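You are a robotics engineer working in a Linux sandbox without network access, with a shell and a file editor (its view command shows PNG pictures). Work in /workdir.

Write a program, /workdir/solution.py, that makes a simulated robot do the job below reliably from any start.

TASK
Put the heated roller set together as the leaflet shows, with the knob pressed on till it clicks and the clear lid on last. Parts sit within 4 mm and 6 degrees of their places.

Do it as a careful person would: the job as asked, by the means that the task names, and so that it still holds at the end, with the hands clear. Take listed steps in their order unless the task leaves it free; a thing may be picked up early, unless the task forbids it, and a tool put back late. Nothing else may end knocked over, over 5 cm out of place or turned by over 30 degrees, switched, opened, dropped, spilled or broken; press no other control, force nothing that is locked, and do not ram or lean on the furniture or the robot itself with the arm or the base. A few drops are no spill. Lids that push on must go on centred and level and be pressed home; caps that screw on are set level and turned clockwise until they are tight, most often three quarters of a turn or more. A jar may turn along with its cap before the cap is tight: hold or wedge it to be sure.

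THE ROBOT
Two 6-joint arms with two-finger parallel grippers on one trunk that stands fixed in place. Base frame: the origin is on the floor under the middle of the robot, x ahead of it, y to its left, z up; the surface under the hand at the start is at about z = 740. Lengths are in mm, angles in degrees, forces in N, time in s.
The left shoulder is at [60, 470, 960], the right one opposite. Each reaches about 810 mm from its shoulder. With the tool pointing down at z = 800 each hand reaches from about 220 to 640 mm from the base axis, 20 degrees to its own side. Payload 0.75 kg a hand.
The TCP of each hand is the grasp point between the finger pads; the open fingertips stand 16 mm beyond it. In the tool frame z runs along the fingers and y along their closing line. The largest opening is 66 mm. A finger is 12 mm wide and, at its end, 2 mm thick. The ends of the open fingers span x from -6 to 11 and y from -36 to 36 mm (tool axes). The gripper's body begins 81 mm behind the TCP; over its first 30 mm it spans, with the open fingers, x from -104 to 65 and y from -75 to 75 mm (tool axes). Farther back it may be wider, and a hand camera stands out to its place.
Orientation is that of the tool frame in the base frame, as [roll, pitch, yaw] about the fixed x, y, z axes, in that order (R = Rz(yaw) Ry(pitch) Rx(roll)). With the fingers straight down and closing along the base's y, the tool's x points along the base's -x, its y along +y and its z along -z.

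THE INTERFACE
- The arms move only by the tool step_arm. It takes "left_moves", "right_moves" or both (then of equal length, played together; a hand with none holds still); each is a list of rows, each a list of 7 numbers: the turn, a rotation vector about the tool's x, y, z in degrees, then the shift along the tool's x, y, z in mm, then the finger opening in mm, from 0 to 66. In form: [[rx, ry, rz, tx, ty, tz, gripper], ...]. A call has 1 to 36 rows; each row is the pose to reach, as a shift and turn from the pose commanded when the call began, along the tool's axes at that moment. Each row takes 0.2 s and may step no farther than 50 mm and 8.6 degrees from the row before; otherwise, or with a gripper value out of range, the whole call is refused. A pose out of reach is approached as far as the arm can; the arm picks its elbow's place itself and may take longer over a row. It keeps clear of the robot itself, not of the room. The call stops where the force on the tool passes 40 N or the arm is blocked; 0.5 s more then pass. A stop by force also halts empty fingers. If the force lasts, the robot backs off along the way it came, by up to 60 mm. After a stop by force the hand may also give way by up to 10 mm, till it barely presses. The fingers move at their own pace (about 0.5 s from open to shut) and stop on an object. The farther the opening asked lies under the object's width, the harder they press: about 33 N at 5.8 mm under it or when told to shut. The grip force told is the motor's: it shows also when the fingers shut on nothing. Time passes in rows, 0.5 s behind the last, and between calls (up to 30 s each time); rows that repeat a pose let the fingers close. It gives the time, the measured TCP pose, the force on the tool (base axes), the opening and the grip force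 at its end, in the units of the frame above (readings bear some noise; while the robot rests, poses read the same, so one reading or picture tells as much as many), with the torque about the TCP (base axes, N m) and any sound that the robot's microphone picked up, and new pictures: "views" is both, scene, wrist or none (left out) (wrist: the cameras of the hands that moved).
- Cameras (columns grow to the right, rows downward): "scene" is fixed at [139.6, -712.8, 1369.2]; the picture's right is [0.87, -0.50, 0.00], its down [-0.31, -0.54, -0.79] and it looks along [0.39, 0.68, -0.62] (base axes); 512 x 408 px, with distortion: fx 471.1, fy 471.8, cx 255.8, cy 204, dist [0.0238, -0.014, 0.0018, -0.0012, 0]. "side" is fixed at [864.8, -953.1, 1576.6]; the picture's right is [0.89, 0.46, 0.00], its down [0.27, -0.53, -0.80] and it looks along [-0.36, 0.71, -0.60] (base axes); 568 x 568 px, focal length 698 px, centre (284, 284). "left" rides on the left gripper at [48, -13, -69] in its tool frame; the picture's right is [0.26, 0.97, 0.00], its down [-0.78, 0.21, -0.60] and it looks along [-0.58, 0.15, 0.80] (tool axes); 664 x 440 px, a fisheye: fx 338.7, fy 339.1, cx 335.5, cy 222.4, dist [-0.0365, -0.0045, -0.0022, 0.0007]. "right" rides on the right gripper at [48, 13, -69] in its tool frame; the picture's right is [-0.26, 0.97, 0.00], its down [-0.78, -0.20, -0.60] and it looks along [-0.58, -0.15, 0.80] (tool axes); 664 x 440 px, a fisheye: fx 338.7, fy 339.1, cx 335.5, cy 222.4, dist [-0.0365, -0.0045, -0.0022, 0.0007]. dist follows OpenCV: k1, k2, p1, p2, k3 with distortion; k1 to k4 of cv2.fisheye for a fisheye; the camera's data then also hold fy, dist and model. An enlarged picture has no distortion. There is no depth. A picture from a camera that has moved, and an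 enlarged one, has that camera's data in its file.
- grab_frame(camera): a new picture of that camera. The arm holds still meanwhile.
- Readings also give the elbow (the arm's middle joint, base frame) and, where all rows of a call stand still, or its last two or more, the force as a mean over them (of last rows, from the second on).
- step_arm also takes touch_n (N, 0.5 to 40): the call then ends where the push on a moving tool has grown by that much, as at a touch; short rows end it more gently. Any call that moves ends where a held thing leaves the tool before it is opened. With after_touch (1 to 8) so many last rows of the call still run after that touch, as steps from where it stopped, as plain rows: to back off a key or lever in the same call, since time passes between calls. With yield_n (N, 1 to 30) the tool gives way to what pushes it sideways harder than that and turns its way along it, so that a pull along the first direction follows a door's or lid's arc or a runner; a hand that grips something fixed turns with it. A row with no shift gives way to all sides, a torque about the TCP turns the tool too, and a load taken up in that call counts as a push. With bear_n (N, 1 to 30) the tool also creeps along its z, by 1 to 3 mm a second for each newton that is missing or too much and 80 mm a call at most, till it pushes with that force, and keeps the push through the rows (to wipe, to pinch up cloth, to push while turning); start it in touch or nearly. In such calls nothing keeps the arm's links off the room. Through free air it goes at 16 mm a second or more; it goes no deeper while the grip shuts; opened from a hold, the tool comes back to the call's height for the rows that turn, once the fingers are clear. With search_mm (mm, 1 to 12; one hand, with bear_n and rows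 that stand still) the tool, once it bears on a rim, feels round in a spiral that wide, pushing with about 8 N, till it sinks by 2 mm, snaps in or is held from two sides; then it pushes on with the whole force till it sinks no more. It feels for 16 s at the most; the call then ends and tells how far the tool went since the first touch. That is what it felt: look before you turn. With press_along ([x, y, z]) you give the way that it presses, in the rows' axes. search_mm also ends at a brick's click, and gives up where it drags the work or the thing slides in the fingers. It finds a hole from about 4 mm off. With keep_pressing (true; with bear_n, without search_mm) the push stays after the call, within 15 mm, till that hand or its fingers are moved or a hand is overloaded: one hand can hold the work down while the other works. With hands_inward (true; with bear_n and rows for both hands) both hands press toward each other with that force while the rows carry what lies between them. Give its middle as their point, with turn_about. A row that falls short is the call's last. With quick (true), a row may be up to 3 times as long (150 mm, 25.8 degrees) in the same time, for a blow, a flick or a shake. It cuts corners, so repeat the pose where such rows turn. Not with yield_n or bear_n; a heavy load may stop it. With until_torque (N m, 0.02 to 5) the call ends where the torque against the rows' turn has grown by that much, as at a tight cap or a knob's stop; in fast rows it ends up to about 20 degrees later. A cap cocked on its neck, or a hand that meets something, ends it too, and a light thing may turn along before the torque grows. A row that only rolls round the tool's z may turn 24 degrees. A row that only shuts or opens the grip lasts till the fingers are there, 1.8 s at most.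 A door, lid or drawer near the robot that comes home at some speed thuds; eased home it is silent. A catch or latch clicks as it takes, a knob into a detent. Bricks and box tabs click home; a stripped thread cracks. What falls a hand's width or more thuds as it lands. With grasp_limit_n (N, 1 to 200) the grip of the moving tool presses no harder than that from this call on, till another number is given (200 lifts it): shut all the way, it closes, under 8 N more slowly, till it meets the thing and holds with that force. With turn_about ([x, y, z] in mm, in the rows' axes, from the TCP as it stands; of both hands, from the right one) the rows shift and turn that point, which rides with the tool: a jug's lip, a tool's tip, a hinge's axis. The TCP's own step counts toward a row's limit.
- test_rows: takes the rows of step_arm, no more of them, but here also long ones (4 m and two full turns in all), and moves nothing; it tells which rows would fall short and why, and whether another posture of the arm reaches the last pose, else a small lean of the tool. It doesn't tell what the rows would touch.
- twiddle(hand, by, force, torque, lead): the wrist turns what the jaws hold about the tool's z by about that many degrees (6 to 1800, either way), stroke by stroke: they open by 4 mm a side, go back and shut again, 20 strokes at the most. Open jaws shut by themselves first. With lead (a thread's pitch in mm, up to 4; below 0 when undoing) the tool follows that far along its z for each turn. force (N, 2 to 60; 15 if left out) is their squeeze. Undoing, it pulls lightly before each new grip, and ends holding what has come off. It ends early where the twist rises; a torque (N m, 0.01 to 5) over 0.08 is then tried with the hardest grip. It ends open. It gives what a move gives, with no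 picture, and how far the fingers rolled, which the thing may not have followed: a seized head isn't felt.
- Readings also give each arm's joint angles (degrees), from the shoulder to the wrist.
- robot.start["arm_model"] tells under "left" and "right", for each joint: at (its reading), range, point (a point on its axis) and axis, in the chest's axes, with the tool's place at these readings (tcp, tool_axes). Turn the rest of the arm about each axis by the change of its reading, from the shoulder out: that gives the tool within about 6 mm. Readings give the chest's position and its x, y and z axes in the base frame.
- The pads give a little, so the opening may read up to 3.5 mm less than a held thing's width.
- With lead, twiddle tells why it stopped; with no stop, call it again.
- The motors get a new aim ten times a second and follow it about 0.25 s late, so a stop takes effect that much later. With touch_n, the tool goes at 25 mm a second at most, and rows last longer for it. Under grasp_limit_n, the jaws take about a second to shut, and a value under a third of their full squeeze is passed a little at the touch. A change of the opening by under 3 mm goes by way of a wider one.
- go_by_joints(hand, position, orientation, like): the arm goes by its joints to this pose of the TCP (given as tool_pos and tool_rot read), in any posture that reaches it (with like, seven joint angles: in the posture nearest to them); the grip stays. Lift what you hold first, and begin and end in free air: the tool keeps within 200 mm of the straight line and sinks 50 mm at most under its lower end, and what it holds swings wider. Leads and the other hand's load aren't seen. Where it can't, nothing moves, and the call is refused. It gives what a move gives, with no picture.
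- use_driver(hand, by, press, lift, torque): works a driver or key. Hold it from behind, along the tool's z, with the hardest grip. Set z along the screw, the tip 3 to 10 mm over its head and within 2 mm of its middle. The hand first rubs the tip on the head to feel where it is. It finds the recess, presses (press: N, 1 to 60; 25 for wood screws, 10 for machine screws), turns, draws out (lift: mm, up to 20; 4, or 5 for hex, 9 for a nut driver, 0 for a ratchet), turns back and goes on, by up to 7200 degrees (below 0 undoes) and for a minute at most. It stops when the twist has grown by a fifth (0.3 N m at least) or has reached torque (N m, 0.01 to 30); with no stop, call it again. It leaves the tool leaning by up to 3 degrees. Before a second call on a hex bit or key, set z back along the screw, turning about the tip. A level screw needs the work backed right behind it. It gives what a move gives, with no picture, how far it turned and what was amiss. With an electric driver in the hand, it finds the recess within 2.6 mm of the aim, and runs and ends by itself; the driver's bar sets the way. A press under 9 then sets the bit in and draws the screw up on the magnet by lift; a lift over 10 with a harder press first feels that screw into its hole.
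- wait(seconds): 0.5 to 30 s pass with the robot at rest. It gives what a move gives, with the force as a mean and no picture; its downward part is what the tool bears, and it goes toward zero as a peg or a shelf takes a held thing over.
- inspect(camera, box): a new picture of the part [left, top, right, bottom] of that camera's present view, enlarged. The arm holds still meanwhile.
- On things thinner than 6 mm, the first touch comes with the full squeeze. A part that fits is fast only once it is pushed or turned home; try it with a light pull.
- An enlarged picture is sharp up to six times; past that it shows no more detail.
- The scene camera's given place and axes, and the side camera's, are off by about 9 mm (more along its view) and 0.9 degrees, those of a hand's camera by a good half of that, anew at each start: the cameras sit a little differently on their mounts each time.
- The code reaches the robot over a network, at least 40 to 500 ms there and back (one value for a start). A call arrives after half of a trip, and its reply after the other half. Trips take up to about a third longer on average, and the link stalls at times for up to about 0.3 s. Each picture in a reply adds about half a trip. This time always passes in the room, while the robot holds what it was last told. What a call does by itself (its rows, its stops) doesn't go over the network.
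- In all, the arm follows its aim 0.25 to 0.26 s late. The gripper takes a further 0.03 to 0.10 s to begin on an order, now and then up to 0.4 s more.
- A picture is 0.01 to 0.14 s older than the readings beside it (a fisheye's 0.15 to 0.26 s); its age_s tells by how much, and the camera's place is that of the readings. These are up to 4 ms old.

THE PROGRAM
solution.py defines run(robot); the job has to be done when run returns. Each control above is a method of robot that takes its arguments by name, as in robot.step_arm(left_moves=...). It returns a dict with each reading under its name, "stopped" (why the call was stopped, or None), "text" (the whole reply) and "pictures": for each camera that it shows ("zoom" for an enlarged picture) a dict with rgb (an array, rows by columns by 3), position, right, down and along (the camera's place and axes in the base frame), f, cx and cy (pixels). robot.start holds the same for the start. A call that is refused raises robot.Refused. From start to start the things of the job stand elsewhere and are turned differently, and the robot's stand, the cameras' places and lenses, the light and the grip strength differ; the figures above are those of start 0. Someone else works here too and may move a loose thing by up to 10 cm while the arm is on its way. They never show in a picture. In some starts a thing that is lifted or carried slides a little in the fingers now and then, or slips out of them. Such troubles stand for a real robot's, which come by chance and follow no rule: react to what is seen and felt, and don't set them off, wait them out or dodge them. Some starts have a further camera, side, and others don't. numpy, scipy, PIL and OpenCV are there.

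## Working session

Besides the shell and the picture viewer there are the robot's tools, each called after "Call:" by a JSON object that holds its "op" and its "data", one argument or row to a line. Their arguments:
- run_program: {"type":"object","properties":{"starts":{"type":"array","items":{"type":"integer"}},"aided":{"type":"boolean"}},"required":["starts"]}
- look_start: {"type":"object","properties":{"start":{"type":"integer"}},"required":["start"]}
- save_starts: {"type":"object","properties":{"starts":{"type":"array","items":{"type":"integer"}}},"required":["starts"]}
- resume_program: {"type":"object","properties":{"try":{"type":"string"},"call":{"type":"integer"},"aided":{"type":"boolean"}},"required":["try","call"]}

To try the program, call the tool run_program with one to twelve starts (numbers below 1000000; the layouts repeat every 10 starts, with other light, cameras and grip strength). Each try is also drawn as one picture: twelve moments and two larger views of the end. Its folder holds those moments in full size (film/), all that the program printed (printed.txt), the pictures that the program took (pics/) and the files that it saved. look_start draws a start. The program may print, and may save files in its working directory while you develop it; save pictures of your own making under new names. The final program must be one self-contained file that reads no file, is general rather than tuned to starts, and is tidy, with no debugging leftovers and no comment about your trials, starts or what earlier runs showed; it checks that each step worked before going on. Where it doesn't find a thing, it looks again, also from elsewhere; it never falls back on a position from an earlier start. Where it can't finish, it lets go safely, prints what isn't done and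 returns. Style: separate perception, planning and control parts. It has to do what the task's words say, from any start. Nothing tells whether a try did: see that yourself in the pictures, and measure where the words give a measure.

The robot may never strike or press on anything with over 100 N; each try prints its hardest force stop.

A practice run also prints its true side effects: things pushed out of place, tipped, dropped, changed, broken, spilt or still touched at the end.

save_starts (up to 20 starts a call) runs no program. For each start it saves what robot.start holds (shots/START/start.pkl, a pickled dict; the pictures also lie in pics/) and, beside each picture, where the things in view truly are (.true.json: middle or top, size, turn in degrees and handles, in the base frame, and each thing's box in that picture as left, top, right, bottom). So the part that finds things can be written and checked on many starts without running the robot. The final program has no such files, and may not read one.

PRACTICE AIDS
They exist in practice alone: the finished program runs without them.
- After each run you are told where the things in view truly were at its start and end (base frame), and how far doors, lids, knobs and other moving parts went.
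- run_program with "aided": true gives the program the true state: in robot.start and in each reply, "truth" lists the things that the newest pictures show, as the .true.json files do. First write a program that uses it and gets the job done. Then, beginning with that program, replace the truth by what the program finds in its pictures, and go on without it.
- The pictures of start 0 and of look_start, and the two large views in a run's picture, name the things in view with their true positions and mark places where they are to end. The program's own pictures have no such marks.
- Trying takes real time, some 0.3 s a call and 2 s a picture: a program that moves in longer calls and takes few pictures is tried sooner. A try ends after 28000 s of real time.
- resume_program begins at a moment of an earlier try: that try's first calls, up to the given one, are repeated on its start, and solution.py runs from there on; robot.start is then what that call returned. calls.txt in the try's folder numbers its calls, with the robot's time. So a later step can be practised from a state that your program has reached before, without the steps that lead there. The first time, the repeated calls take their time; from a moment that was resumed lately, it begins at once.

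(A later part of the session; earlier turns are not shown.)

```bash
cd /workdir; grep -n "" runs/029_start85/log.txt | sed -n 1,260p | cut -c1-170
```

```text
1:[71 p33] heater [617.3  26.4 792.4] 0.7 [array([-0.9, -0.1,  0.1, -0.2,  1.7,  0.2,  1.2,  1. , -2. , -0. ,  0.2, -0. ,  0.1, -0.2,  0.2,  0. ,  0.2,  0. ]), array([ 0.
2:[71 p33] lid at [624 318 799] t0 0.76; large roller at [419 -85 778] t0 0.94; large roller at [ 528 -432  770] t0 0.89; large roller at [ 703 -228  778] t1 0.90; large 
3:[71 p33] plan 2 large roller at [419 -85 778] 4.7 direct
4:[73 p34] pick large roller at [419 -85 778] right lean 63 [ 2.1  1.5 -0.3  0.9 -0.5 -0. ] 0.13
5:[82 p40] examined large roller at [419 -85 778] [ 38.2  90.4   0.4 -12.1  -0.8  -0.6] t12 0.33
6:[82 p40] SETBACK: 2 Setback("the large roller at [457   5 779] isn't as it seemed")
7:[119 p58] stock lid at [624 318 800] t0 0.66; large roller at [ 703 -228  778] t1 0.88; large roller at [458   4 779] t1 0.91; large roller at [ 528 -432  770] t0 0.89;
8:[119 p58] plan 2 large roller at [458   4 779] 4.6 direct
9:[122 p59] pick large roller at [458   4 779] right lean 63 [-0.5 -0.3 -0.2  0.9  0.4  0. ] 0.80
10:[126 p59]   width 35.5 [ 1.2  0.7  0.1  0.2 -0.  -0.3]
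11:[128 p60]   hold [-0.7 -1.3  0.9 -0.2  1.8  0.3] 0.74 w 35.5
12:[130 p61]   hold [-0.  -0.1 -0.2 -0.  -0.8  0.1] 0.72 w 35.9
13:[131 p61]   over [ 0.7  0.7 -0.2  0.1 -0.   0. ] 95.0
14:[132 p61]   at 0 [ 0.7  0.5  0.9  0.  -0.2  0. ]
15:[134 p61] plan 2 large roller at [440 -47 779] 4.6 direct
16:[136 p62] pick large roller at [440 -47 779] right lean 63 [1.1 0.8 0.7 0.3 0.1 0. ] 0.82
17:[141 p62]   width 35.5 [-0.1  0.   0.4  0.2  0.2 -0.2]
18:[143 p63]   hold [ 0.1 -0.2  0.2  0.2  1.1 -0.4] 0.71 w 35.5
19:[145 p64]   hold [ 0.3  0.1 -0.4 -0.1 -1.4  0.1] 0.90 w 35.5
20:[145 p64]   heater not seen
21:[147 p64]   over [-0.4  0.2  1.4  0.   0.1 -0.2] 38.0
22:[148 p64]   at 43 [-0.5  0.5 46.2  0.  -0.4  0.1]
23:[149 p64]   at 0 [-0.3  0.2  2.2  0.1 -0.   0.1]
24:[150 p64]   at -3 [ 0.5  0.3  1.5  0.2 -0.2 -0.1]
25:[153 p65]   heater not seen
26:[153 p65]   left [0.7 0.2 0.2] 1.00
27:[153 p65] plan 1 large roller at [ 354 -167  771] 1.9 direct
28:[156 p66] pick large roller at [ 354 -167  771] left lean 51 [ 0.6 -1.1  1.  -0.4 -1.9  0. ] 0.76
29:[160 p66]   width 35.5 [-0.  -2.4  2.1 -0.4 -0.1 -0. ]
30:[162 p67]       [-0.   0.1 -0.  -0.3 -0.2  4.7] 0.55 -> 0.75
31:[162 p67]   hold [-2.   0.5  0.1 -3.4  1.3 -3.2] 0.75 w 35.5
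32:[164 p68]   hold [ 0.   0.   0.8 -0.2 -1.2  0.2] 0.77 w 35.5
33:[164 p68]   heater [ 0.1  0.4 -0.1  0.   0.   0.1]
34:[166 p68]   over [-0.2  0.5 -0.1  0.1 -0.1 -0. ] 39.0
35:[167 p68]   at 43 [ 0.9  0.2 44.7  0.1 -0.4 -0. ]
36:[168 p68]   at 0 [ 0.2 -0.3  1.8 -0.1 -0.5 -0.2]
37:[171 p69]   heater [ 0.1  0.4 -0.  -0.  -0.   0. ]
38:[171 p69]   left [0.4 0.1 0.4] 0.82
39:[171 p69] plan 3 large roller at [ 528 -432  770] 1.3 direct
40:[174 p70] pick large roller at [ 528 -432  770] right lean 57 [-0.8  0.1  0.7 -0.  -0.2 -0. ] 0.97
41:[181 p70]   width 36.3 [-0.4  0.3 -0.   0.3 -0.1 -0.3]
42:[183 p71]   hold [-0.4  0.5  0.1 -0.1  0.6  0.1] 0.80 w 36.3
43:[186 p72]   hold [ 0.3  0.  -0.2  0.1 -0.2 -0.2] 0.78 w 36.3
44:[186 p72]   heater not seen
45:[192 p72]   over [ 0.4  0.1  0.6  0.1 -0.2  0. ] 47.0
46:[193 p72]   at 43 [-0.1 -0.6 47.   0.1 -0.  -0.2]
47:[194 p72]   WIGGLE [ 0.6 -0.3 42.3  0.2 -0.1 -0.1]
48:[195 p72]   at 0 [ 0.3 -0.4  2.5  0.2  0.   0.1]
49:[196 p72]   at -3 [ 1.1  0.6  1.4  0.3 -0.2  0.1]
50:[199 p73]   heater not seen
51:[199 p73]   left [1.2 0.  0.1] 0.95
52:[199 p73] plan 0 large roller at [ 703 -228  778] 3.8 via
53:[201 p74] pick large roller at [ 703 -228  778] right lean 37 [-0.2 -0.3  0.  -0.1 -0.2  0. ] 0.97
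54:[204 p74]   width 35.9 [ 1.8 -2.2  0.9 -0.2 -0.1 -0. ]
55:[206 p75]   hold [-0.7 -2.8 -0.1  0.4 -0.6 -0.3] 0.88 w 35.9
56:[208 p76]   hold [ 0.5 -0.1 -0.3 -0.2  0.2  0.1] 0.86 w 35.9
57:[209 p76]   over [-1.1 -0.6 -1.3 -0.3  0.1  0.1] 85.0
58:[210 p76]   at 0 [ 1.   0.7  1.6  0.  -0.3 -0.2]
59:[212 p76] plan 0 large roller at [440 -47 779] 0.5 direct
60:[215 p77] pick large roller at [440 -47 779] left lean 45 [ 1.9  0.3  0.1 -0.   0.   0. ] 0.96
61:[220 p77]   width 35.9 [-0.1 -0.2  0.3 -0.1 -0.   0.1]
62:[222 p78]   hold [-0.4  0.2 -0.8  0.   0.4 -0. ] 0.85 w 35.9
63:[224 p79]   hold [ 0.1 -0.   0.9  0.  -0.6 -0. ] 0.78 w 35.9
64:[224 p79]   heater [ 0.3  1.5 -0.3  0.1 -0.  -0.1]
65:[225 p79]   over [ 0.2  0.  -1.1  0.2 -0.2  0.1] 49.0
66:[226 p79]   at 43 [ 0.8 -0.7 44.1 -0.1 -0.2  0.1]
67:[227 p79]   at 0 [ 0.1 -0.9  0.8  0.1 -0.2 -0.3]
68:[230 p80]   heater [0.  0.5 0.1 0.  0.  0. ]
69:[230 p80]   left [0.4 0.5 0.1] 0.84
70:[230 p80] plan 6 medium roller at [ 565 -245  778] 1.4 direct
71:[233 p81] pick medium roller at [ 565 -245  778] right lean 51 [-0.4  0.5  0.2  0.3 -0.7 -0. ] 0.97
72:[236 p81]   width 30.0 [ 1.2  0.   0.3 -0.  -0.2 -0.3]
73:[238 p82]   hold [-0.1 -1.2 -0.9  0.3 -1.1 -0.4] 0.79 w 30.0
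74:[240 p83]   hold [ 0.2  0.   0.4 -0.2  1.5  0.2] 0.86 w 30.0
75:[240 p83]   heater [ 0.3 -0.1  0.2 -0.   0.   0.1]
76:[246 p83]   over [-1.2  0.3 -0.1  0.1  0.3 -0. ] 43.0
77:[247 p83]   at 43 [ 0.2  0.1 44.   0.1  0.1 -0.2]
78:[248 p83]   at 0 [ 0.6 -0.2  0.  -0.1 -0.1 -0.1]
79:[251 p84]   heater [ 0.  -0.  -0.1 -0.  -0.   0.2]
80:[251 p84]   left [0.9 0.  0.4] 1.00
81:[251 p84] plan 5 medium roller at [ 408 -393  770] 3.4 via
82:[253 p85] pick medium roller at [ 408 -393  770] right lean 1 [-0.5 -0.6  0.8 -1.2  0.   0. ] 0.90
83:[256 p85]   width 30.0 [ 0.2  0.4 -0.1 -0.   0.   0.1]
84:[258 p86]   hold [-0.3 -0.2 -0.7  0.2 -0.6  0. ] 0.92 w 30.0
85:[260 p87]   hold [ 0.2  0.1 -0.1 -0.1  0.1 -0. ] 0.97 w 30.0
86:[261 p87]   over [ 0.2  0.6 -1.2 -0.   0.  -0.1] 63.0
87:[262 p87]   at 0 [ 0.2 -0.   0.5  0.1 -0.1 -0.1]
88:[264 p87] plan 5 medium roller at [441 -87 779] 0.4 direct
89:[267 p88] pick medium roller at [441 -87 779] left lean 38 [ 0.9 -1.4 -0.  -0.   0.   0. ] 0.95
90:[270 p88]   width 29.2 [ 0.1 -0.   0.2  0.3  0.1  0. ]
91:[272 p89]   hold [ 0.4  0.9 -1.  -0.6 -0.5  0.5] 0.85 w 29.2
92:[274 p90]   hold [ 0.2 -0.2 -0.1  0.1  0.2 -0. ] 0.92 w 29.2
93:[274 p90]   heater [-0.   0.2 -0.4  0.  -0.  -0.1]
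94:[280 p90]   over [-0.2  1.  -1.1  0.3 -0.1 -0.3] 47.0
95:[281 p90]   at 43 [ 0.   0.6 41.4  0.2  0.1  0.1]
96:[282 p90]   at 0 [-0.9 -0.2 -0.1  0.4  0.2 -0.4]
97:[285 p91]   heater [ 0.2  0.5 -0.2  0.1  0.   0. ]
98:[285 p91]   left [0.5 0.3 0.8] 0.92
99:[285 p91] plan 4 medium roller at [ 669 -152  778] 3.5 via
100:[288 p92] pick medium roller at [ 669 -152  778] right lean 38 [ 1.5 -0.2 -0.5 -0.6  0.9  0. ] 0.91
101:[292 p92]   width 29.2 [ 1.  -0.4  0.5 -0.1 -0.3  0.1]
102:[294 p93]   hold [-0.1 -0.8 -0.8  0.2 -0.6 -0.2] 0.89 w 29.2
103:[296 p94]   hold [ 0.5  0.1 -0.6  0.1 -0.4 -0.1] 0.88 w 29.2
104:[298 p94]   over [ 0.2 -0.3 -0.2 -0.2  0.1  0. ] 87.0
105:[299 p94]   at 0 [ 0.4  0.5  1.3  0.1 -0.1  0.1]
106:[301 p94] plan 4 medium roller at [440 -37 779] 0.2 direct
107:[304 p95] pick medium roller at [440 -37 779] left lean 30 [ 1.2 -0.5 -0.1 -0.4  0.1  0. ] 0.99
108:[309 p95]   width 30.4 [ 0.8  0.3  1.3  0.4 -0.2 -0.5]
109:[311 p96]   hold [ 0.2  1.4 -0.4 -0.2  0.2  0.1] 0.83 w 30.4
110:[313 p97]   hold [ 0.1 -0.1 -0.1  0.1  0.1 -0.1] 0.89 w 30.4
111:[313 p97]   heater [ 0.1  0.5 -0.5  0.1  0.   0.2]
112:[314 p97]   over [ 0.2  0.4 -1.2  0.1  0.1  0.1] 50.0
113:[315 p97]   at 43 [-0.3 -0.5 41.   0.   0.5  0. ]
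114:[316 p97]   at 0 [-0.8 -0.2  0.  -0.   0.2 -0.1]
115:[319 p98]   heater [ 0.2  0.3 -0.3  0.2 -0.   0.2]
116:[319 p98]   left [0.7 0.3 0.8] 0.80
117:[319 p98] plan 9 small roller at [423 116 779] 0.3 direct
118:[321 p99] pick small roller at [423 116 779] left lean 38 [-0.6 -0.7 -1.   0.1 -0.2  0. ] 0.89
119:[326 p99]   width 23.0 [ 0.4 -0.4 -0.7  0.  -0.1 -0.1]
120:[328 p100]   hold [-0.2  0.9 -0.4 -0.4 -0.4  0.3] 0.80 w 23.0
121:[330 p101]   hold [-0.1  0.2  0.5  0.2  0.6 -0.2] 0.85 w 23.0
122:[330 p101]   heater [ 0.5 -0.3 -0.3  0.   0.   0.2]
123:[332 p101]   over [-0.4  0.5 -0.4 -0.1 -0.  -0.2] 52.0
124:[333 p101]   at 43 [ 0.1  0.4 45.  -0.  -0.1 -0.2]
125:[334 p101]   at 0 [ 0.2 -0.7  1.7 -0.1 -0.  -0.1]
126:[337 p102]   heater [ 0.4 -0.1  0.2  0.   0.   0.1]
127:[337 p102]   left [0.2 0.8 0.9] 0.97
128:[337 p102] plan 8 small roller at [ 541 -150  779] 2.2 direct
129:[340 p103] pick small roller at [ 541 -150  779] right lean 69 [-0.3  1.  -0.6 -0.3  0.   0. ] 0.97
130:[343 p103]   width 23.0 [ 0.5  0.9 -0.8  0.2  0.1 -0.1]
131:[345 p104]   hold [ 0.1 -0.6 -0.4 -0.2 -1.2  0.6] 0.84 w 23.0
132:[348 p105]       [ 1.1  0.  -0.1 -0.1  2.4 -5.6] 0.73 -> 0.79
133:[348 p105]   hold [ 0.4  0.1 -0.   0.   0.5 -0.1] 0.73 w 23.0
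134:[348 p105]   heater [ 0.6 -0.   0.2 -0.  -0.   0. ]
135:[350 p105]   over [-0.2 -0.1 -1.2 -0.3  0.2  0.1] 43.0
136:[351 p105]   at 43 [-0.   0.2 44.5  0.   0.1 -0. ]
137:[352 p105]   at 0 [ 0.1 -0.7  1.7 -0.2  0.1 -0.2]
138:[355 p106]   heater [ 0.6 -0.   0.1 -0.  -0.   0.1]
139:[355 p106]   left [0.8 0.4 0.7] 1.00
140:[355 p106] plan 7 small roller at [ 485 -362  778] 3.1 via
141:[357 p107] pick small roller at [ 485 -362  778] right lean 12 [-1.1 -0.9  1.1 -0.1 -0.   0. ] 0.99
142:[363 p107]   width 23.0 [ 0.7 -0.4  0.4 -0.4 -0.1  0.4]
143:[365 p108]   hold [-0.5 -0.7 -0.   0.3 -0.4 -0.1] 0.75 w 23.0
144:[367 p109]   hold [ 0.2  0.  -0.2 -0.   0.1  0. ] 0.85 w 23.0
145:[368 p109]   over [-0.6  0.  -0.3 -0.1  0.2 -0.1] 61.0
146:[369 p109]   at 0 [-0.4  0.4  0.8 -0.   0.1  0.1]
147:[371 p109] plan 7 small roller at [440 -37 779] 0.1 direct
148:[374 p110] pick small roller at [440 -37 779] left lean 22 [ 0.3  0.2  1.1 -0.6 -0.1  0. ] 1.00
149:[377 p110]   width 23.0 [-0.1 -1.   0.7  0.  -0.1 -0.3]
150:[379 p111]   hold [-0.2 -0.1  0.6 -0.1  0.5  0. ] 0.86 w 23.0
151:[381 p112]   hold [ 0.3 -0.2 -0.2  0.   0.  -0. ] 0.87 w 23.0
152:[381 p112]   heater [ 0.3  0.2 -0.4  0.1  0.   0.2]
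153:[383 p112]   over [-0.5 -0.4 -0.5  0.1 -0.1 -0.3] 58.0
154:[384 p112]   at 43 [-0.4 -0.6 43.1  0.  -0.  -0.3]
155:[385 p112]   at 0 [-0.8 -0.5  0.1 -0.   0.1 -0.2]
156:[388 p113]   heater [-0.1  0.1 -0.2  0.1  0.1  0.1]
157:[388 p113]   left [1.5 0.  2.2] 0.59
158:[398 p119]   left again [0.2 0.3 0.5] 0.79
159:[398 p119] plan 10 rack at [385 178 761] 5.1 via
160:[402 p120] pick rack at [385 178 761] left lean 36 [-0.3 -1.1 -0.6  3.9 -0.2  0.8] 0.98
161:[411 p120]   width 2.7 [-0.2  0.3 -0.9 -0.2  0.   0.1]
162:[413 p121]   hold [ 0.2  0.1  0.2  0.   0.3 -0. ] 0.88 w 2.7
163:[416 p122]       [ 0.   0.   0.  -0.   0.1 -0. ] 0.72 -> 0.80
164:[416 p122]   hold [ 0.3  0.1  0.5 -0.4  0.5 -0. ] 0.72 w 2.7
165:[418 p122]   over [ 0.   0.5 -1.2  0.4 -0.3 -0.1] 44.0
166:[419 p122]   at 0 [ 0.7 -0.4  1.3 -0.1 -0.2 -0.1]
167:[421 p122] plan 10 rack at [ 451 -157  760] 0.4 direct
168:[424 p123] pick rack at [ 451 -157  760] right lean 45 [-1.6  2.6  0.9 -2.   0.5 -0.6] 0.90
169:[427 p123]   width 2.7 [-0.7 -0.7 -2.3  0.   0.1  0. ]
170:[429 p124]       [ 2.5 -4.5  0.   0.1  0.4 -0. ] 0.61 -> 0.84
171:[429 p124]   hold [ 2.   0.8 -1.8 -0.5 -1.4  0.9] 0.84 w 2.7
172:[432 p125]   hold [ 0.5  0.1 -0.1 -0.3  0.3  0.2] 0.83 w 2.7
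173:[432 p125]   heater [ 0.  -0.4  0.4  0.   0.1  0. ]
174:[434 p125]   over [ 0.3 -0.6  0.1 -0.4 -0.1 -0.1] 52.0
175:[435 p125]   at 0 [ 3.5 -0.1  5.2  0.2 -0.7 -0. ]
176:[436 p125]   WIGGLE [ 3.4 -0.3  4.8  0.2 -0.5  0.2]
177:[437 p125]   WIGGLE [ 3.5 -0.1  4.8  0.3 -0.6 -0. ]
178:[438 p125]   WIGGLE [ 4.7 -0.1  4.9  0.2 -0.7  0.1]
179:[439 p125]   at 0 [ 3.8 -0.5  4.8  0.3 -0.7 -0.1]
180:[440 p125]   at -3 [ 3.8 -0.3  3.7  0.3 -0.9  0. ]
181:[443 p126]   heater [ 0.2 -0.1 -0.1  0.   0.   0.1]
182:[443 p126]   left [1.7 3.  2.5] 0.75
183:[452 p132]   left again [4.3 2.8 4.6] 0.76
184:[452 p132] plan 11 clip at [393 -28 768] 1.0 direct
185:[455 p133] pick clip at [393 -28 768] right lean 57 [-0.5  0.8 -0.1  0.8  1.1 -0.4] 0.92
186:[459 p133]   width 17.6 [ 0.7  0.5  1.   0.1 -0.1 -0.2]
187:[461 p134]   hold [-0.5  0.4  1.1  0.3 -0.2 -0.2] 0.79 w 17.6
188:[463 p135]   hold [ 0.3  0.  -0.6  0.7 -1.4 -0.6] 0.83 w 17.6
189:[463 p135]   heater [ 0.8 -0.5 -0.1  0.  -0.   0.1]
190:[466 p135]   over [ 0.2 -0.2  0.2 -0.1  0.   0. ] 48.0
191:[467 p135]   at 14 [ 0.2  0.1 12.3 -0.3  0.1  0.2]
192:[468 p135]   at 0 [ 2.2  0.7  6.9 -0.1 -0.6  0.3]
193:[469 p135]   WIGGLE [ 2.   1.   6.9  0.1 -0.7  0.1]
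194:[470 p135]   WIGGLE [ 2.6  2.5  7.1  0.4 -0.6  0.1]
195:[471 p135]   WIGGLE [ 2.4  2.7  7.1  0.2 -0.8  0.2]
196:[471 p135]   JAM 7.1
197:[474 p136]   hold [-0.  -0.  -0.2  0.2 -0.5 -0.1] 0.79 w 17.6
198:[474 p136]   heater [ 0.6  0.  -0.2  0.1  0.   0. ]
199:[477 p136]   over [-0.5  0.4  0.7 -0.   0.2 -0. ] 47.0
200:[478 p136]   at 14 [ 0.1 -0.  16.4  0.2 -0.3 -0. ]
201:[479 p136]   at 0 [ 0.9  0.8  7.3  0.1 -0.4  0.2]
202:[480 p136]   WIGGLE [ 2.   2.   7.4  0.3 -0.5  0.1]
203:[481 p136]   WIGGLE [ 2.1  2.2  7.3  0.3 -0.8  0.2]
204:[482 p136]   WIGGLE [ 1.8  2.3  7.2  0.2 -0.6  0.3]
205:[482 p136]   JAM 7.2
206:[485 p137]   hold [-0.3 -0.9 -0.4  1.2  0.6 -1.7] 0.85 w 17.6
207:[485 p137]   heater [ 0.6 -0.3 -0.1  0.  -0.   0.1]
208:[488 p137]   over [ 0.  -0.6 -0.7 -0.1  0.1 -0.3] 49.0
209:[489 p137]   at 14 [-0.1 -1.3 13.2 -0.2  0.1 -0.3]
210:[490 p137]   at 0 [ 1.6  0.5  7.1 -0.  -0.4  0.1]
211:[491 p137]   WIGGLE [ 2.4  1.8  7.3  0.4 -0.7  0. ]
212:[492 p137]   WIGGLE [ 1.2  2.2  7.4  0.4 -0.4  0.1]
213:[493 p137]   WIGGLE [ 2.2  1.3  7.4  0.2 -0.5  0.1]
214:[493 p137]   JAM 7.4
215:[496 p138]   hold [ 0.  -0.   0.2  0.2  0.3 -0.2] 0.81 w 17.6
216:[496 p138]   heater [ 1.  -0.3 -0.1  0.  -0.   0.1]
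217:[502 p138]   over [ 0.9 -0.5  0.1  0.  -0.1 -0. ] 50.0
218:[503 p138]   at 14 [ 0.4 -0.  12.5  0.1 -0.   0. ]
219:[504 p138]   at 0 [ 2.   0.4  7.2  0.2 -0.5 -0.1]
220:[505 p138]   WIGGLE [ 2.3  1.   6.9  0.1 -0.6  0.1]
221:[506 p138]   WIGGLE [ 3.1  1.2  7.   0.2 -0.7  0.1]
222:[507 p138]   WIGGLE [ 3.   1.2  7.   0.1 -0.8  0. ]
223:[507 p138]   JAM 7.0
224:[510 p139]   hold [ 0.1 -0.  -0.1  0.1  0.1 -0.1] 0.83 w 17.6
225:[510 p139]   heater [ 0.7 -0.  -0.   0.  -0.   0.1]
226:[511 p139]   over [-0.4 -0.4 -0.6  0.2 -0.2  0.1] 52.0
227:[512 p139]   at 14 [-0.  -0.2 12.9 -0.1 -0.1 -0. ]
228:[513 p139]   at 0 [ 1.3  1.6  7.2  0.5 -0.7  0.2]
229:[514 p139]   WIGGLE [ 2.1  1.8  7.1  0.1 -0.5  0.1]
230:[515 p139]   WIGGLE [ 1.9  2.8  7.   0.1 -0.6  0.3]
231:[516 p139]   WIGGLE [ 3.3  1.4  7.   0.3 -0.6 -0. ]
232:[516 p139]   JAM 7.0
233:[517 p139] SETBACK: 11 Setback('the clip sticks above its place')
234:[520 p140]   hold [ 0.5  0.  -0.6  0.3  0.9  0.1] 0.81 w 17.6
235:[521 p140]   over [ 0.4  0.2 -0.3 -0.   0.  -0.1] 89.0
236:[522 p140]   at 0 [ 0.1  0.4  1.2  0.1 -0.1 -0. ]
237:[563 p158] stock lid at [624 318 800] t0 0.73; clip at [439 350 766] t1 1.00; clip at [441 -37 766] t1 0.97; clip at [348 400 750] t89 0.96; clip at [352 285 750] t91
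238:[563 p158] plan 11 clip at [441 -37 766] 1.0 direct
239:[566 p159] pick clip at [441 -37 766] right lean 57 [-0.4  0.1  0.6 -0.4  0.6 -0.3] 0.94
240:[569 p159]   width 17.6 [ 1.6 -0.2  0.4  0.1  0.  -0.2]
241:[571 p160]   hold [-0.5 -0.9 -0.1  0.  -0.1  1.5] 0.81 w 17.6
242:[574 p161]   hold [ 0.4  0.   0.4 -0.  -1.2  0. ] 0.80 w 17.6
243:[574 p161]   heater [ 1.   0.2 -0.2  0.  -0.   0.2]
244:[577 p161]   over [-0.4  0.  -1.1  0.   0.1  0.1] 47.0
245:[578 p161]   at 14 [ 0.8 -0.1 14.3  0.  -0.2  0.1]
246:[579 p161]   at 0 [ 2.1  1.3  7.2  0.3 -0.7 -0. ]
247:[580 p161]   WIGGLE [ 2.2  1.4  7.2 -0.  -0.7  0.3]
248:[581 p161]   WIGGLE [ 2.9  2.4  7.4  0.4 -0.7  0.2]
249:[582 p161]   WIGGLE [ 1.9  2.5  7.3  0.4 -0.8  0. ]
250:[582 p161]   JAM 7.3
251:[585 p162]   hold [-0.  -0.  -0.1  0.1 -0.2  0.1] 0.84 w 17.6
252:[585 p162]   heater [ 0.9  0.3 -0.1  0.1 -0.   0.1]
253:[588 p162]   over [ 0.   0.2  0.7 -0.1  0.1 -0. ] 46.0
254:[589 p162]   at 14 [ 1.3  0.1 15.2  0.1 -0.4 -0. ]
255:[590 p162]   at 0 [ 2.7  0.5  7.1  0.2 -0.8 -0.1]
256:[591 p162]   WIGGLE [ 2.8  1.8  7.2  0.2 -0.8  0.1]
257:[592 p162]   WIGGLE [ 2.3  2.3  7.2  0.3 -0.5  0. ]
258:[593 p162]   WIGGLE [ 2.9  1.8  7.2  0.2 -0.7  0.1]
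259:[593 p162]   JAM 7.2
260:[596 p163]   hold [-0.   0.   0.1 -0.1  0.1  0. ] 0.83 w 17.6
```

```bash
cd /workdir; grep -n "" runs/029_start85/log.txt | sed -n 260,700p | grep -v "WIGGLE\|  over\|  heater\|  hold\|at 14" | cut -c1-200; grep -n "SEATED\|SEEING_ERROR" src/*; cat src/70_control.py
```

```text
264:[600 p163]   at 0 [ 1.7  1.6  7.1  0.2 -0.7  0.4]
268:[603 p163]   JAM 7.4
273:[611 p164]   at 0 [ 2.  -0.   7.1 -0.1 -0.6  0. ]
277:[614 p164]   JAM 7.6
282:[625 p165]   at 0 [ 3.8  0.8  7.3  0.1 -0.9 -0.1]
286:[628 p165]   JAM 7.1
287:[629 p165] SETBACK: 11 Setback('the clip sticks above its place')
290:[634 p166]   at 0 [ 1.3  1.   1.2  0.1 -0.3 -0.1]
291:[674 p184] stock lid at [624 318 799] t0 0.82; clip at [438 350 766] t1 0.96; clip at [441 -36 766] t1 0.96; clip at [348 400 749] t92 0.96; clip at [352 285 749] t89 0.86; knob at [462 289 756] t
292:[674 p184] plan 11 clip at [441 -36 766] 1.0 direct
293:[677 p185] pick clip at [441 -36 766] right lean 57 [-0.   0.3  0.8 -0.1 -0.1 -0.8] 0.96
294:[684 p185]   width 17.6 [-0.6  0.3  0.2 -0.   0.4  0.1]
300:[695 p187]   at 0 [ 6.2  1.3 16.   0.8 -1.6  0.2]
304:[698 p187]   JAM 9.5
309:[709 p188]   at 0 [ 2.4  1.6  9.9  0.1 -0.9  0.2]
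313:[712 p188]   JAM 9.7
318:[721 p189]   at 0 [-0.7  0.6  0.7 -0.1 -0.1 -0.1]
320:[724 p190]   left [2.9 0.5 0.9] 0.93
321:[724 p190] plan 12 clip at [438 350 766] 4.4 via
322:[728 p191] pick clip at [438 350 766] left lean 1 [ 0.1 -0.7 -0.2  0.5  0.7  2. ] 0.96
323:[732 p191]   width 17.6 [-0.5  0.5 -0.4  0.1 -0.1  0.2]
327:[739 p193]   at 0 [ 1.2 -0.1  1.5 -0.1 -0.3 -0. ]
328:[741 p193] plan 12 clip at [438 113 766] 1.4 direct
329:[744 p194] pick clip at [438 113 766] right lean 51 [ 1.   1.2  1.2  0.3  0.1 -0.4] 0.94
330:[749 p194]   width 17.6 [ 0.5 -0.   0.7 -0.2 -0.   0.2]
339:[763 p196]   JAM 34.7
340:[766 p197]       [ 4.5 -0.   0.1  1.4 -8.3 -0.5] 0.57 -> 0.72
347:[776 p198]   at 0 [-1.9 -0.5 -0.4 -0.3  0.1  0.2]
349:[779 p199]   left [1.5 0.3 0.7] 0.89
350:[779 p199] plan 13 clip at [348 400 749] 5.7 via
351:[783 p200] pick clip at [348 400 749] left lean 2 [-0.  -1.4 -0.1 -1.4  1.1  1.7] 0.84
352:[786 p200]   width 17.6 [ 0.4  0.9 -0.2  0.2  0.  -0.2]
356:[792 p202]   at 0 [ 0.  -1.1  0.7 -0.2 -0.1  0. ]
357:[794 p202] plan 13 clip at [439  63 756] 1.0 direct
358:[803 p208] examined clip at [439  63 756] [ 0.3 -1.6 -0.4  0.3 -0.3 -1. ] t90 0.85
359:[803 p208] plan 13 clip at [439  62 756] 0.9 direct
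360:[808 p209] pick clip at [439  62 756] right lean 45 [ 0.   1.2  1.4 -0.  -0.3  0.6] 0.86
361:[814 p209]   width 17.6 [ 0.6  0.8  0.7  0.1 -0.  -0. ]
367:[822 p211]   at 0 [ 2.7  1.2 10.   0.1 -0.6  0. ]
371:[825 p211]   JAM 10.0
376:[835 p212]   at 0 [ 2.5  1.7  9.8  0.4 -0.6 -0.2]
380:[838 p212]   JAM 9.9
385:[845 p213]   at 0 [ 1.9  0.7  9.6  0.1 -0.8  0.1]
389:[848 p213]   JAM 9.6
394:[855 p214]   at 0 [ 2.2  0.8  9.7  0.1 -0.7  0.3]
398:[858 p214]   JAM 9.9
403:[864 p215]   at 0 [ 2.2  1.6  9.8  0.3 -1.   0.3]
407:[867 p215]   JAM 9.7
408:[868 p215] SETBACK: 13 Setback('the clip sticks above its place')
411:[873 p216]   at 0 [ 0.2  0.6  1.2  0.1 -0.1 -0. ]
412:[913 p234] stock lid at [624 318 800] t0 0.75; clip at [441 -36 767] t1 0.95; clip at [353 285 749] t90 0.83; knob at [463 288 756] t4 0.98 [13, 14, 15, 16]
413:[913 p234] plan 13 clip at [441 -36 767] 0.9 direct
414:[916 p235] pick clip at [441 -36 767] right lean 38 [-0.3  0.3  0.1 -1.  -0.3 -0.9] 0.95
415:[921 p235]   width 17.6 [ 0.2  0.3  0.4  0.1  0.1 -0.2]
421:[933 p237]   at 0 [ 2.1  1.1  9.9  0.3 -0.8 -0. ]
425:[936 p237]   JAM 10.0
430:[947 p238]   at 0 [ 3.1  1.   9.4  0.2 -0.9  0.4]
435:[953 p239]   left [2.3 0.5 0.6] 0.89
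436:[953 p239] plan 14 clip at [353 285 749] 5.6 via
437:[957 p240] pick clip at [353 285 749] left lean 0 [-1.4 -0.8 -0.1 -1.2 -0.4  0.5] 0.74
438:[961 p240]   width 17.6 [-0.6  1.  -0.2  0.1 -0.1 -0.2]
442:[967 p242]   at 0 [ 0.9 -2.4  0.7 -0.3 -0.2 -0.2]
443:[969 p242] plan 14 clip at [439  13 756] 0.7 direct
444:[978 p248] examined clip at [439  13 756] [ 0.5 -2.5  0.3 -0.6  0.1 -0.9] t90 0.86
445:[978 p248] plan 14 clip at [440  11 757] 0.7 direct
446:[982 p249] pick clip at [440  11 757] right lean 52 [-0.2  1.6  0.7  0.6 -1.1  0.4] 0.84
447:[985 p249]   width 17.6 [ 0.6  0.5 -0.1 -0.5 -0.3  0.6]
456:[1001 p251]   at 0 [-6.1  3.3  1.  -0.6  0.3  0.2]
458:[1004 p252]   left [0.4 7.  1.6] 0.35
459:[1013 p258]   left again [1.3 0.5 4.3] 0.36
460:[1013 p258] SETBACK: 14 Setback("the clip at [569 -54 818] doesn't sit in its place")
461:[1052 p276] stock lid at [624 318 799] t0 0.77; clip at [565 -52 824] t63 0.98; knob at [463 289 755] t0 0.96 [14, 15, 16]
462:[1052 p276] plan 14 clip at [565 -52 824] 1.3 direct
463:[1061 p282] examined clip at [565 -52 824] [-1.1 -0.   0.8 -0.2  1.3 -0.3] t62 0.91
464:[1061 p282] plan 14 clip at [563 -52 825] 1.3 direct
465:[1065 p283] pick clip at [563 -52 825] right lean 32 [ 1.1 -0.2 -0.9  0.6 -0.7  0. ] 0.81
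466:[1070 p283]   width 17.6 [ 0.5  1.2  0.7  0.7 -0.2 -0.3]
475:[1086 p285]   at 0 [13.6 -2.4 14.8  0.8 -2.2 -0.4]
476:[1086 p285]   JAM 14.8
477:[1089 p286]       [-10.8  -0.1   8.4  -0.2  36.8  -1.1] 0.25 -> 0.75
480:[1091 p287]       [-0.6  0.4 -0.3  1.1  2.7  2.4] 0.69 -> 0.75
485:[1099 p287]   at 0 [-0.4  0.3 -0.4 -0.4 -0.3 -0.1]
487:[1102 p288]   left [1.7 0.2 0.7] 0.83
488:[1102 p288] plan 15 knob at [463 289 755] 0.9 direct
489:[1112 p294] examined knob at [463 289 755] [  0.9  -0.6   1.4   5.8  -0.4 -21.4] t6 0.82
490:[1112 p294] plan 15 knob at [463 289 756] 0.8 direct
491:[1114 p295] pick knob at [463 289 756] left lean 44 [-1.2 -1.2  0.8 -4.1  0.4 -0.1] 0.86
492:[1120 p295]   width 25.7 [-0.6  0.7  1.   0.4  0.4  0.3]
497:[1126 p297]   at 4 [ 1.4 -1.2 10.1 -0.6 -0.4 -0.2]
499:[1128 p297]   at 0 [ 0.9 -0.6  3.1 -0.1 -0.5 -0.2]
500:[1129 p297] TEXT heard: snap
501:[1129 p297]   at -3 [ 0.8 -0.5  2.6 -0.3 -0.1  0.1]
502:[1138 p300]   all 0 [0.7 0.4 3.8] 0.73
503:[1138 p300]   all 2 [0.8 0.3 0.7] 0.66
504:[1138 p300]   all 3 [1.5 0.4 0.7] 0.81
505:[1138 p300]   all 1 [0.9 0.4 4.2] 0.71
506:[1138 p300]   all 4 [0.5 0.3 1. ] 0.72
507:[1138 p300]   all 6 [1.4 0.6 1.8] 0.68
508:[1138 p300]   all 5 [1.1 0.7 2.5] 0.67
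509:[1138 p300]   all 8 [1.8 0.9 1.3] 0.62
510:[1138 p300]   all 9 [1.1 0.7 3.3] 0.69
511:[1138 p300]   all 7 [0.3 0.1 2.6] 0.78
512:[1138 p300]   all 12 [2.4 0.8 2. ] 0.74
513:[1138 p300]   all 11 [1.8 0.3 1.4] 0.73
514:[1138 p300]   all 13 [2.1 0.9 1.1] 0.90
515:[1138 p300]   all 14 [2.7 0.7 1.3] 0.85
516:[1138 p300] plan 16 lid at [624 318 799] 12.5 via
517:[1140 p301] pick lid at [624 318 799] left lean 22 [-0.2 -1.7 -1.4  0.3 -0.4 -0. ] 0.87
518:[1146 p301]   width 13.7 [ 0.1 -0.7  1.9 -0.2 -0.   0.1]
522:[1154 p303]   at 0 [-0.3  1.  -0.1  0.   0.3  0.3]
523:[1156 p303] plan 16 lid at [456 313 799] 9.3 direct
524:[1159 p304] pick lid at [456 313 799] left lean 69 [-1.6 -1.3 -1.2 -0.  -0.2  0.1] 0.80
525:[1163 p304]   width 13.7 [ 0.5 -0.2  0.8 -0.1 -0.2  0.1]
531:[1182 p306]   at 2 [ 0.2 -0.1  1.6  0.   0.2  0. ]
532:[1183 p306]   aside [ 3.1 -1.  -0.7  0.4  0.9 -0.1] 6 [24.5 68.3 32.4 72.2 60.3 83.1]
534:[1186 p307]   left [1.9 1.4 0.7] 0.80
535:[1187 p307] The set is put together.
536:[1187 p307] real 2652 s
src/50_scene.py:125:SEATED, SEEING_ERROR = np.array([3.2, 2.6, 4.5]), np.array([1.3, 1.4, 2.5])
src/50_scene.py:268:            part.place = next((place for place in places if bench.sits(part, place, SEEING_ERROR)), None)
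src/50_scene.py:398:        return bool((part.kind.misfit(part.pose, self.pose_of(place)) < SEATED + leeway).all())
src/80_job.py:160:        return share > 0.45 and self.bench.sits(part, place, SEEING_ERROR)
src/80_job.py:173:                if share < 0.3 or share > 0.55 and not self.bench.sits(part, part.place, SEEING_ERROR):
# ======================================================================================
# Control
# ======================================================================================

class Stopped(Exception):
    """A move was refused, or ended early on force or because the load left the hand."""


class Lag:
    """Learns how far each joint comes to rest from its aim, through friction and sag."""

    FRICTION = np.array([0.3, 0.8, 0.5, 0.12, 0.15, 0.3])
    SPREAD = np.outer([0.25, 0.7, 0.45, 0.2, 0.25, 0.25], [0.8, 0.4, 1.4, 0.3])
    LEVER = np.array([12.0, 10.0, 6.0, 3.0, 3.0, 3.0])
    AIM_NOISE = np.array([0.7, 0.7, 0.7, 0.15, 0.15, 0.15])

    def __init__(self, side):
        self.side = side
        self.weights = np.outer(-self.FRICTION, [0, 1, 0, 0])
        self.doubt = np.array([np.diag(s ** 2) for s in self.SPREAD])

    def _terms(self, q, way):
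        load = jacobian(self.side, q)[2] / self.LEVER
        return np.c_[np.ones(6), way, load, way * np.abs(load)]

    def expect(self, q, way):
        """The lag at q after moving each joint up (1) or down (-1); 0 gives the middle of its play."""
        return (self._terms(q, way) * self.weights).sum(1)

    def learn(self, q, way, lag):
        noise = 0.08 ** 2 + np.linalg.inv(jacobian(self.side, q)) ** 2 @ self.AIM_NOISE ** 2
        for j, terms in enumerate(self._terms(q, way)):
            if way[j]:
                self.doubt[j] += np.diag((0.05 * self.SPREAD[j]) ** 2)
                gain = self.doubt[j] @ terms / (terms @ self.doubt[j] @ terms + noise[j])
                self.weights[j] += gain * np.clip(lag[j] - terms @ self.weights[j], -0.8, 0.8)
                self.doubt[j] -= np.outer(gain, terms @ self.doubt[j])


class Arm:
    """Moves one arm to true poses, making up for its joints' lag, and takes its pictures."""

    ROW_SHIFT, ROW_TURN, ROWS_A_CALL = 45.0, 8.0, 36
    STIFFNESS = np.array([0.75, 4.6, 4.0, 0.25, 0.75, 0.2])  # N m a degree
    NOTICEABLE = np.array([0.03, 0.06, 0.1, 0.1, 0.1, 0.25])

    def __init__(self, robot, side):
        self.robot, self.side, self.model, self.lag = robot, side, ArmModel(side), Lag(side)
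        self.opening, self.clicked = FULL_OPENING, False
        self._read(robot.start)
        self.aim, self.aim_known = self.joints, False

    def _read(self, reply):
        """Takes in a reply; the finely read tool position sharpens the rounded joint angles."""
        self.reply = reply
        q = np.delete(np.array(reply[self.side + "_joint angles"], float), 2)
        J = jacobian(self.side, q)[:3]
        miss = reply[self.side + "_tool_pos"] - forward(self.side, q)[:3, 3]
        self.joints = q + J.T @ np.linalg.solve(J @ J.T + 4.0 * np.eye(3), miss)
        self.width = float(reply[self.side + "_gripper_width"])
        self.force = np.array(reply[self.side + "_force"], float)  #D
        self.clicked |= any(sound in str(reply.get("heard")) for sound in ("snap", "click"))

    def _call(self, control, **arguments):
        try:
            return getattr(self.robot, control)(**arguments)
        except self.robot.Refused as refusal:
            raise Stopped(str(refusal)) from refusal

    @property
    def tool(self):
        return self.model.tool(self.joints)

    @property
    def empty(self):
        return self.width < 0.8

    def regain(self, q):
        """Goes to q by an absolute command, which makes the commanded pose known again."""
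        T = forward(self.side, q)
        angles = Rotation.from_matrix(T[:3, :3]).as_euler("xyz", degrees=True)
        self._read(self._call("go_by_joints", hand=self.side, position=T[:3, 3].tolist(), orientation=angles.tolist(),
                              like=np.insert(q, 2, 0).tolist()))
        self.aim, self.aim_known = q, True

    def come_free(self):
        """After a stop: rises a little, and makes the commanded pose known again."""
        up = self.tool[2, :3]
        rows = [[0, 0, 0, *(height * up).tolist(), self.opening] for height in (6, 14, 22, 28)]
        self._read(self._call("step_arm", **{self.side + "_moves": rows}))
        self.regain(in_range(self.joints - self.lag.expect(self.joints, np.zeros(6))))

    def _send(self, aims, openings, **options):
        """Plays motor aims as rows, split where a step or a call would be too long."""
        rows, last = [], self.aim
        for aim, opening in zip(aims, openings):
            step = offset(forward(self.side, last), forward(self.side, aim))
            parts = int(max(norm(step[:3]) / self.ROW_SHIFT, norm(step[3:]) / self.ROW_TURN)) + 1
            rows += [(q, opening) for q in np.linspace(last, aim, parts + 1)[1:]]
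            last = aim
        for k in range(0, len(rows), self.ROWS_A_CALL):
            chunk, origin = rows[k:k + self.ROWS_A_CALL], inv(forward(self.side, self.aim))
            steps = origin @ forward(self.side, np.array([q for q, _ in chunk]))
            moves = np.c_[rotvec(steps), steps[:, :3, 3], [opening for _, opening in chunk]]
            self._read(self._call("step_arm", **{self.side + "_moves": moves.tolist()}, **options))
            self.aim, self.opening = chunk[-1]
            if self.reply["stopped"]:
                self.aim, self.aim_known = self.joints, False
                raise Stopped(self.reply["stopped"])

    def follow(self, path, opening=None, free=True, **options):
        """Runs through joint positions, one a row, leading each moving joint by its lag."""
        start = last = self.joints
        aims, way = [], np.zeros(6)
        for q in path:
            moving = np.abs(q - last) > self.NOTICEABLE
            way, last = np.where(moving, np.sign(q - last), way), np.where(moving, q, last)
            aims.append(q - self.lag.expect(q, way))
        self._send(aims, np.broadcast_to(self.opening if opening is None else opening, len(aims)).tolist(), **options)
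        if free and self.aim_known:
            self.lag.learn(self.joints, way * (np.abs(path[-1] - start) > self.NOTICEABLE), self.joints - self.aim)

    def glide(self, T, step=15.0, opening=None, **options):
        """Goes to T in a straight line, about a step a row."""
        way = offset(self.tool, T)
        rows = max(2, int(max(norm(way[:3]) / step, norm(way[3:]) / 4)) + 1)
        share = eased(np.arange(1, rows + 1) / rows)
        self.follow(self.model.joints(nudged(self.tool, share[:, None] * way)), opening, **options)

    def settle(self, T, leeway, frame=np.eye(4), tries=8):
        """Corrects until a frame on the tool is within the leeway (across, in height, in turn) of T."""
        scale = 1 / np.array(leeway, float)[[0, 0, 1, 2, 2, 2]]
        for left in range(tries, -1, -1):
            miss = offset(self.tool @ frame, T) * scale
            worst = max(norm(miss[:2]), abs(miss[2]), norm(miss[3:]))
            if worst < 1 or not left:
                return worst < 1
            J = jacobian(self.side, self.joints, frame) * scale[:, None]
            change = np.linalg.solve(J.T @ J + 0.3 * np.eye(6), J.T @ miss)
            moved = np.abs(change) > self.NOTICEABLE
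            J[:, ~moved] = 0
            change = np.linalg.solve(J.T @ J + 0.1 * np.eye(6), J.T @ miss)
            self.follow([self.joints + change] * 2)

    def wiggle(self, T, radius):
        """Circles round a pose, so that a part that bears on a rim finds its way in."""
        circle = np.r_[disc(radius, 0, sides=8), [(radius, 0, 0), (0, 0, 0)]]
        self.follow(self.model.joints(shifted(T, circle)), free=False)

    def bear(self, frame, force):
        """Pushes straight down through a frame on the tool with about this force, and with none sideways."""
        q, lever = self.joints, np.degrees(jacobian(self.side, self.joints, frame)[2]) / 1000
        way = np.sign(self.model.joints(shifted(self.tool, -EZ)) - q) * (force > 0)
        aim = q - self.lag.expect(q, way) - force * lever / self.STIFFNESS
        self._send(np.linspace(self.aim, aim, 4)[1:], [self.opening] * 3)

    def set_opening(self, opening):
        self._send([self.aim], [opening])

    def look(self):
        """A picture from the hand's camera, once the arm has come to rest."""
        self._send([self.aim], [self.opening], views="wrist")
        return Picture(self.reply["pictures"][self.side], self.model, self.joints, self.width)

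    def zoom(self, picture, point, radius):
        """What lies within the radius of a point, enlarged from the view that this picture has."""
        size = np.array(picture.rgb.shape[1::-1])
        half = int(np.clip(radius * picture.focal[0] / norm(point - picture.eye), 40, size[1] / 2))
        corner = np.clip(picture.project(point) - half, 0, size - 2 * half).astype(int)
        reply = self._call("inspect", camera=self.side, box=[int(v) for v in (*corner, *(corner + 2 * half))])
        return Picture(reply["pictures"]["zoom"], self.model, self.joints, self.width)
```

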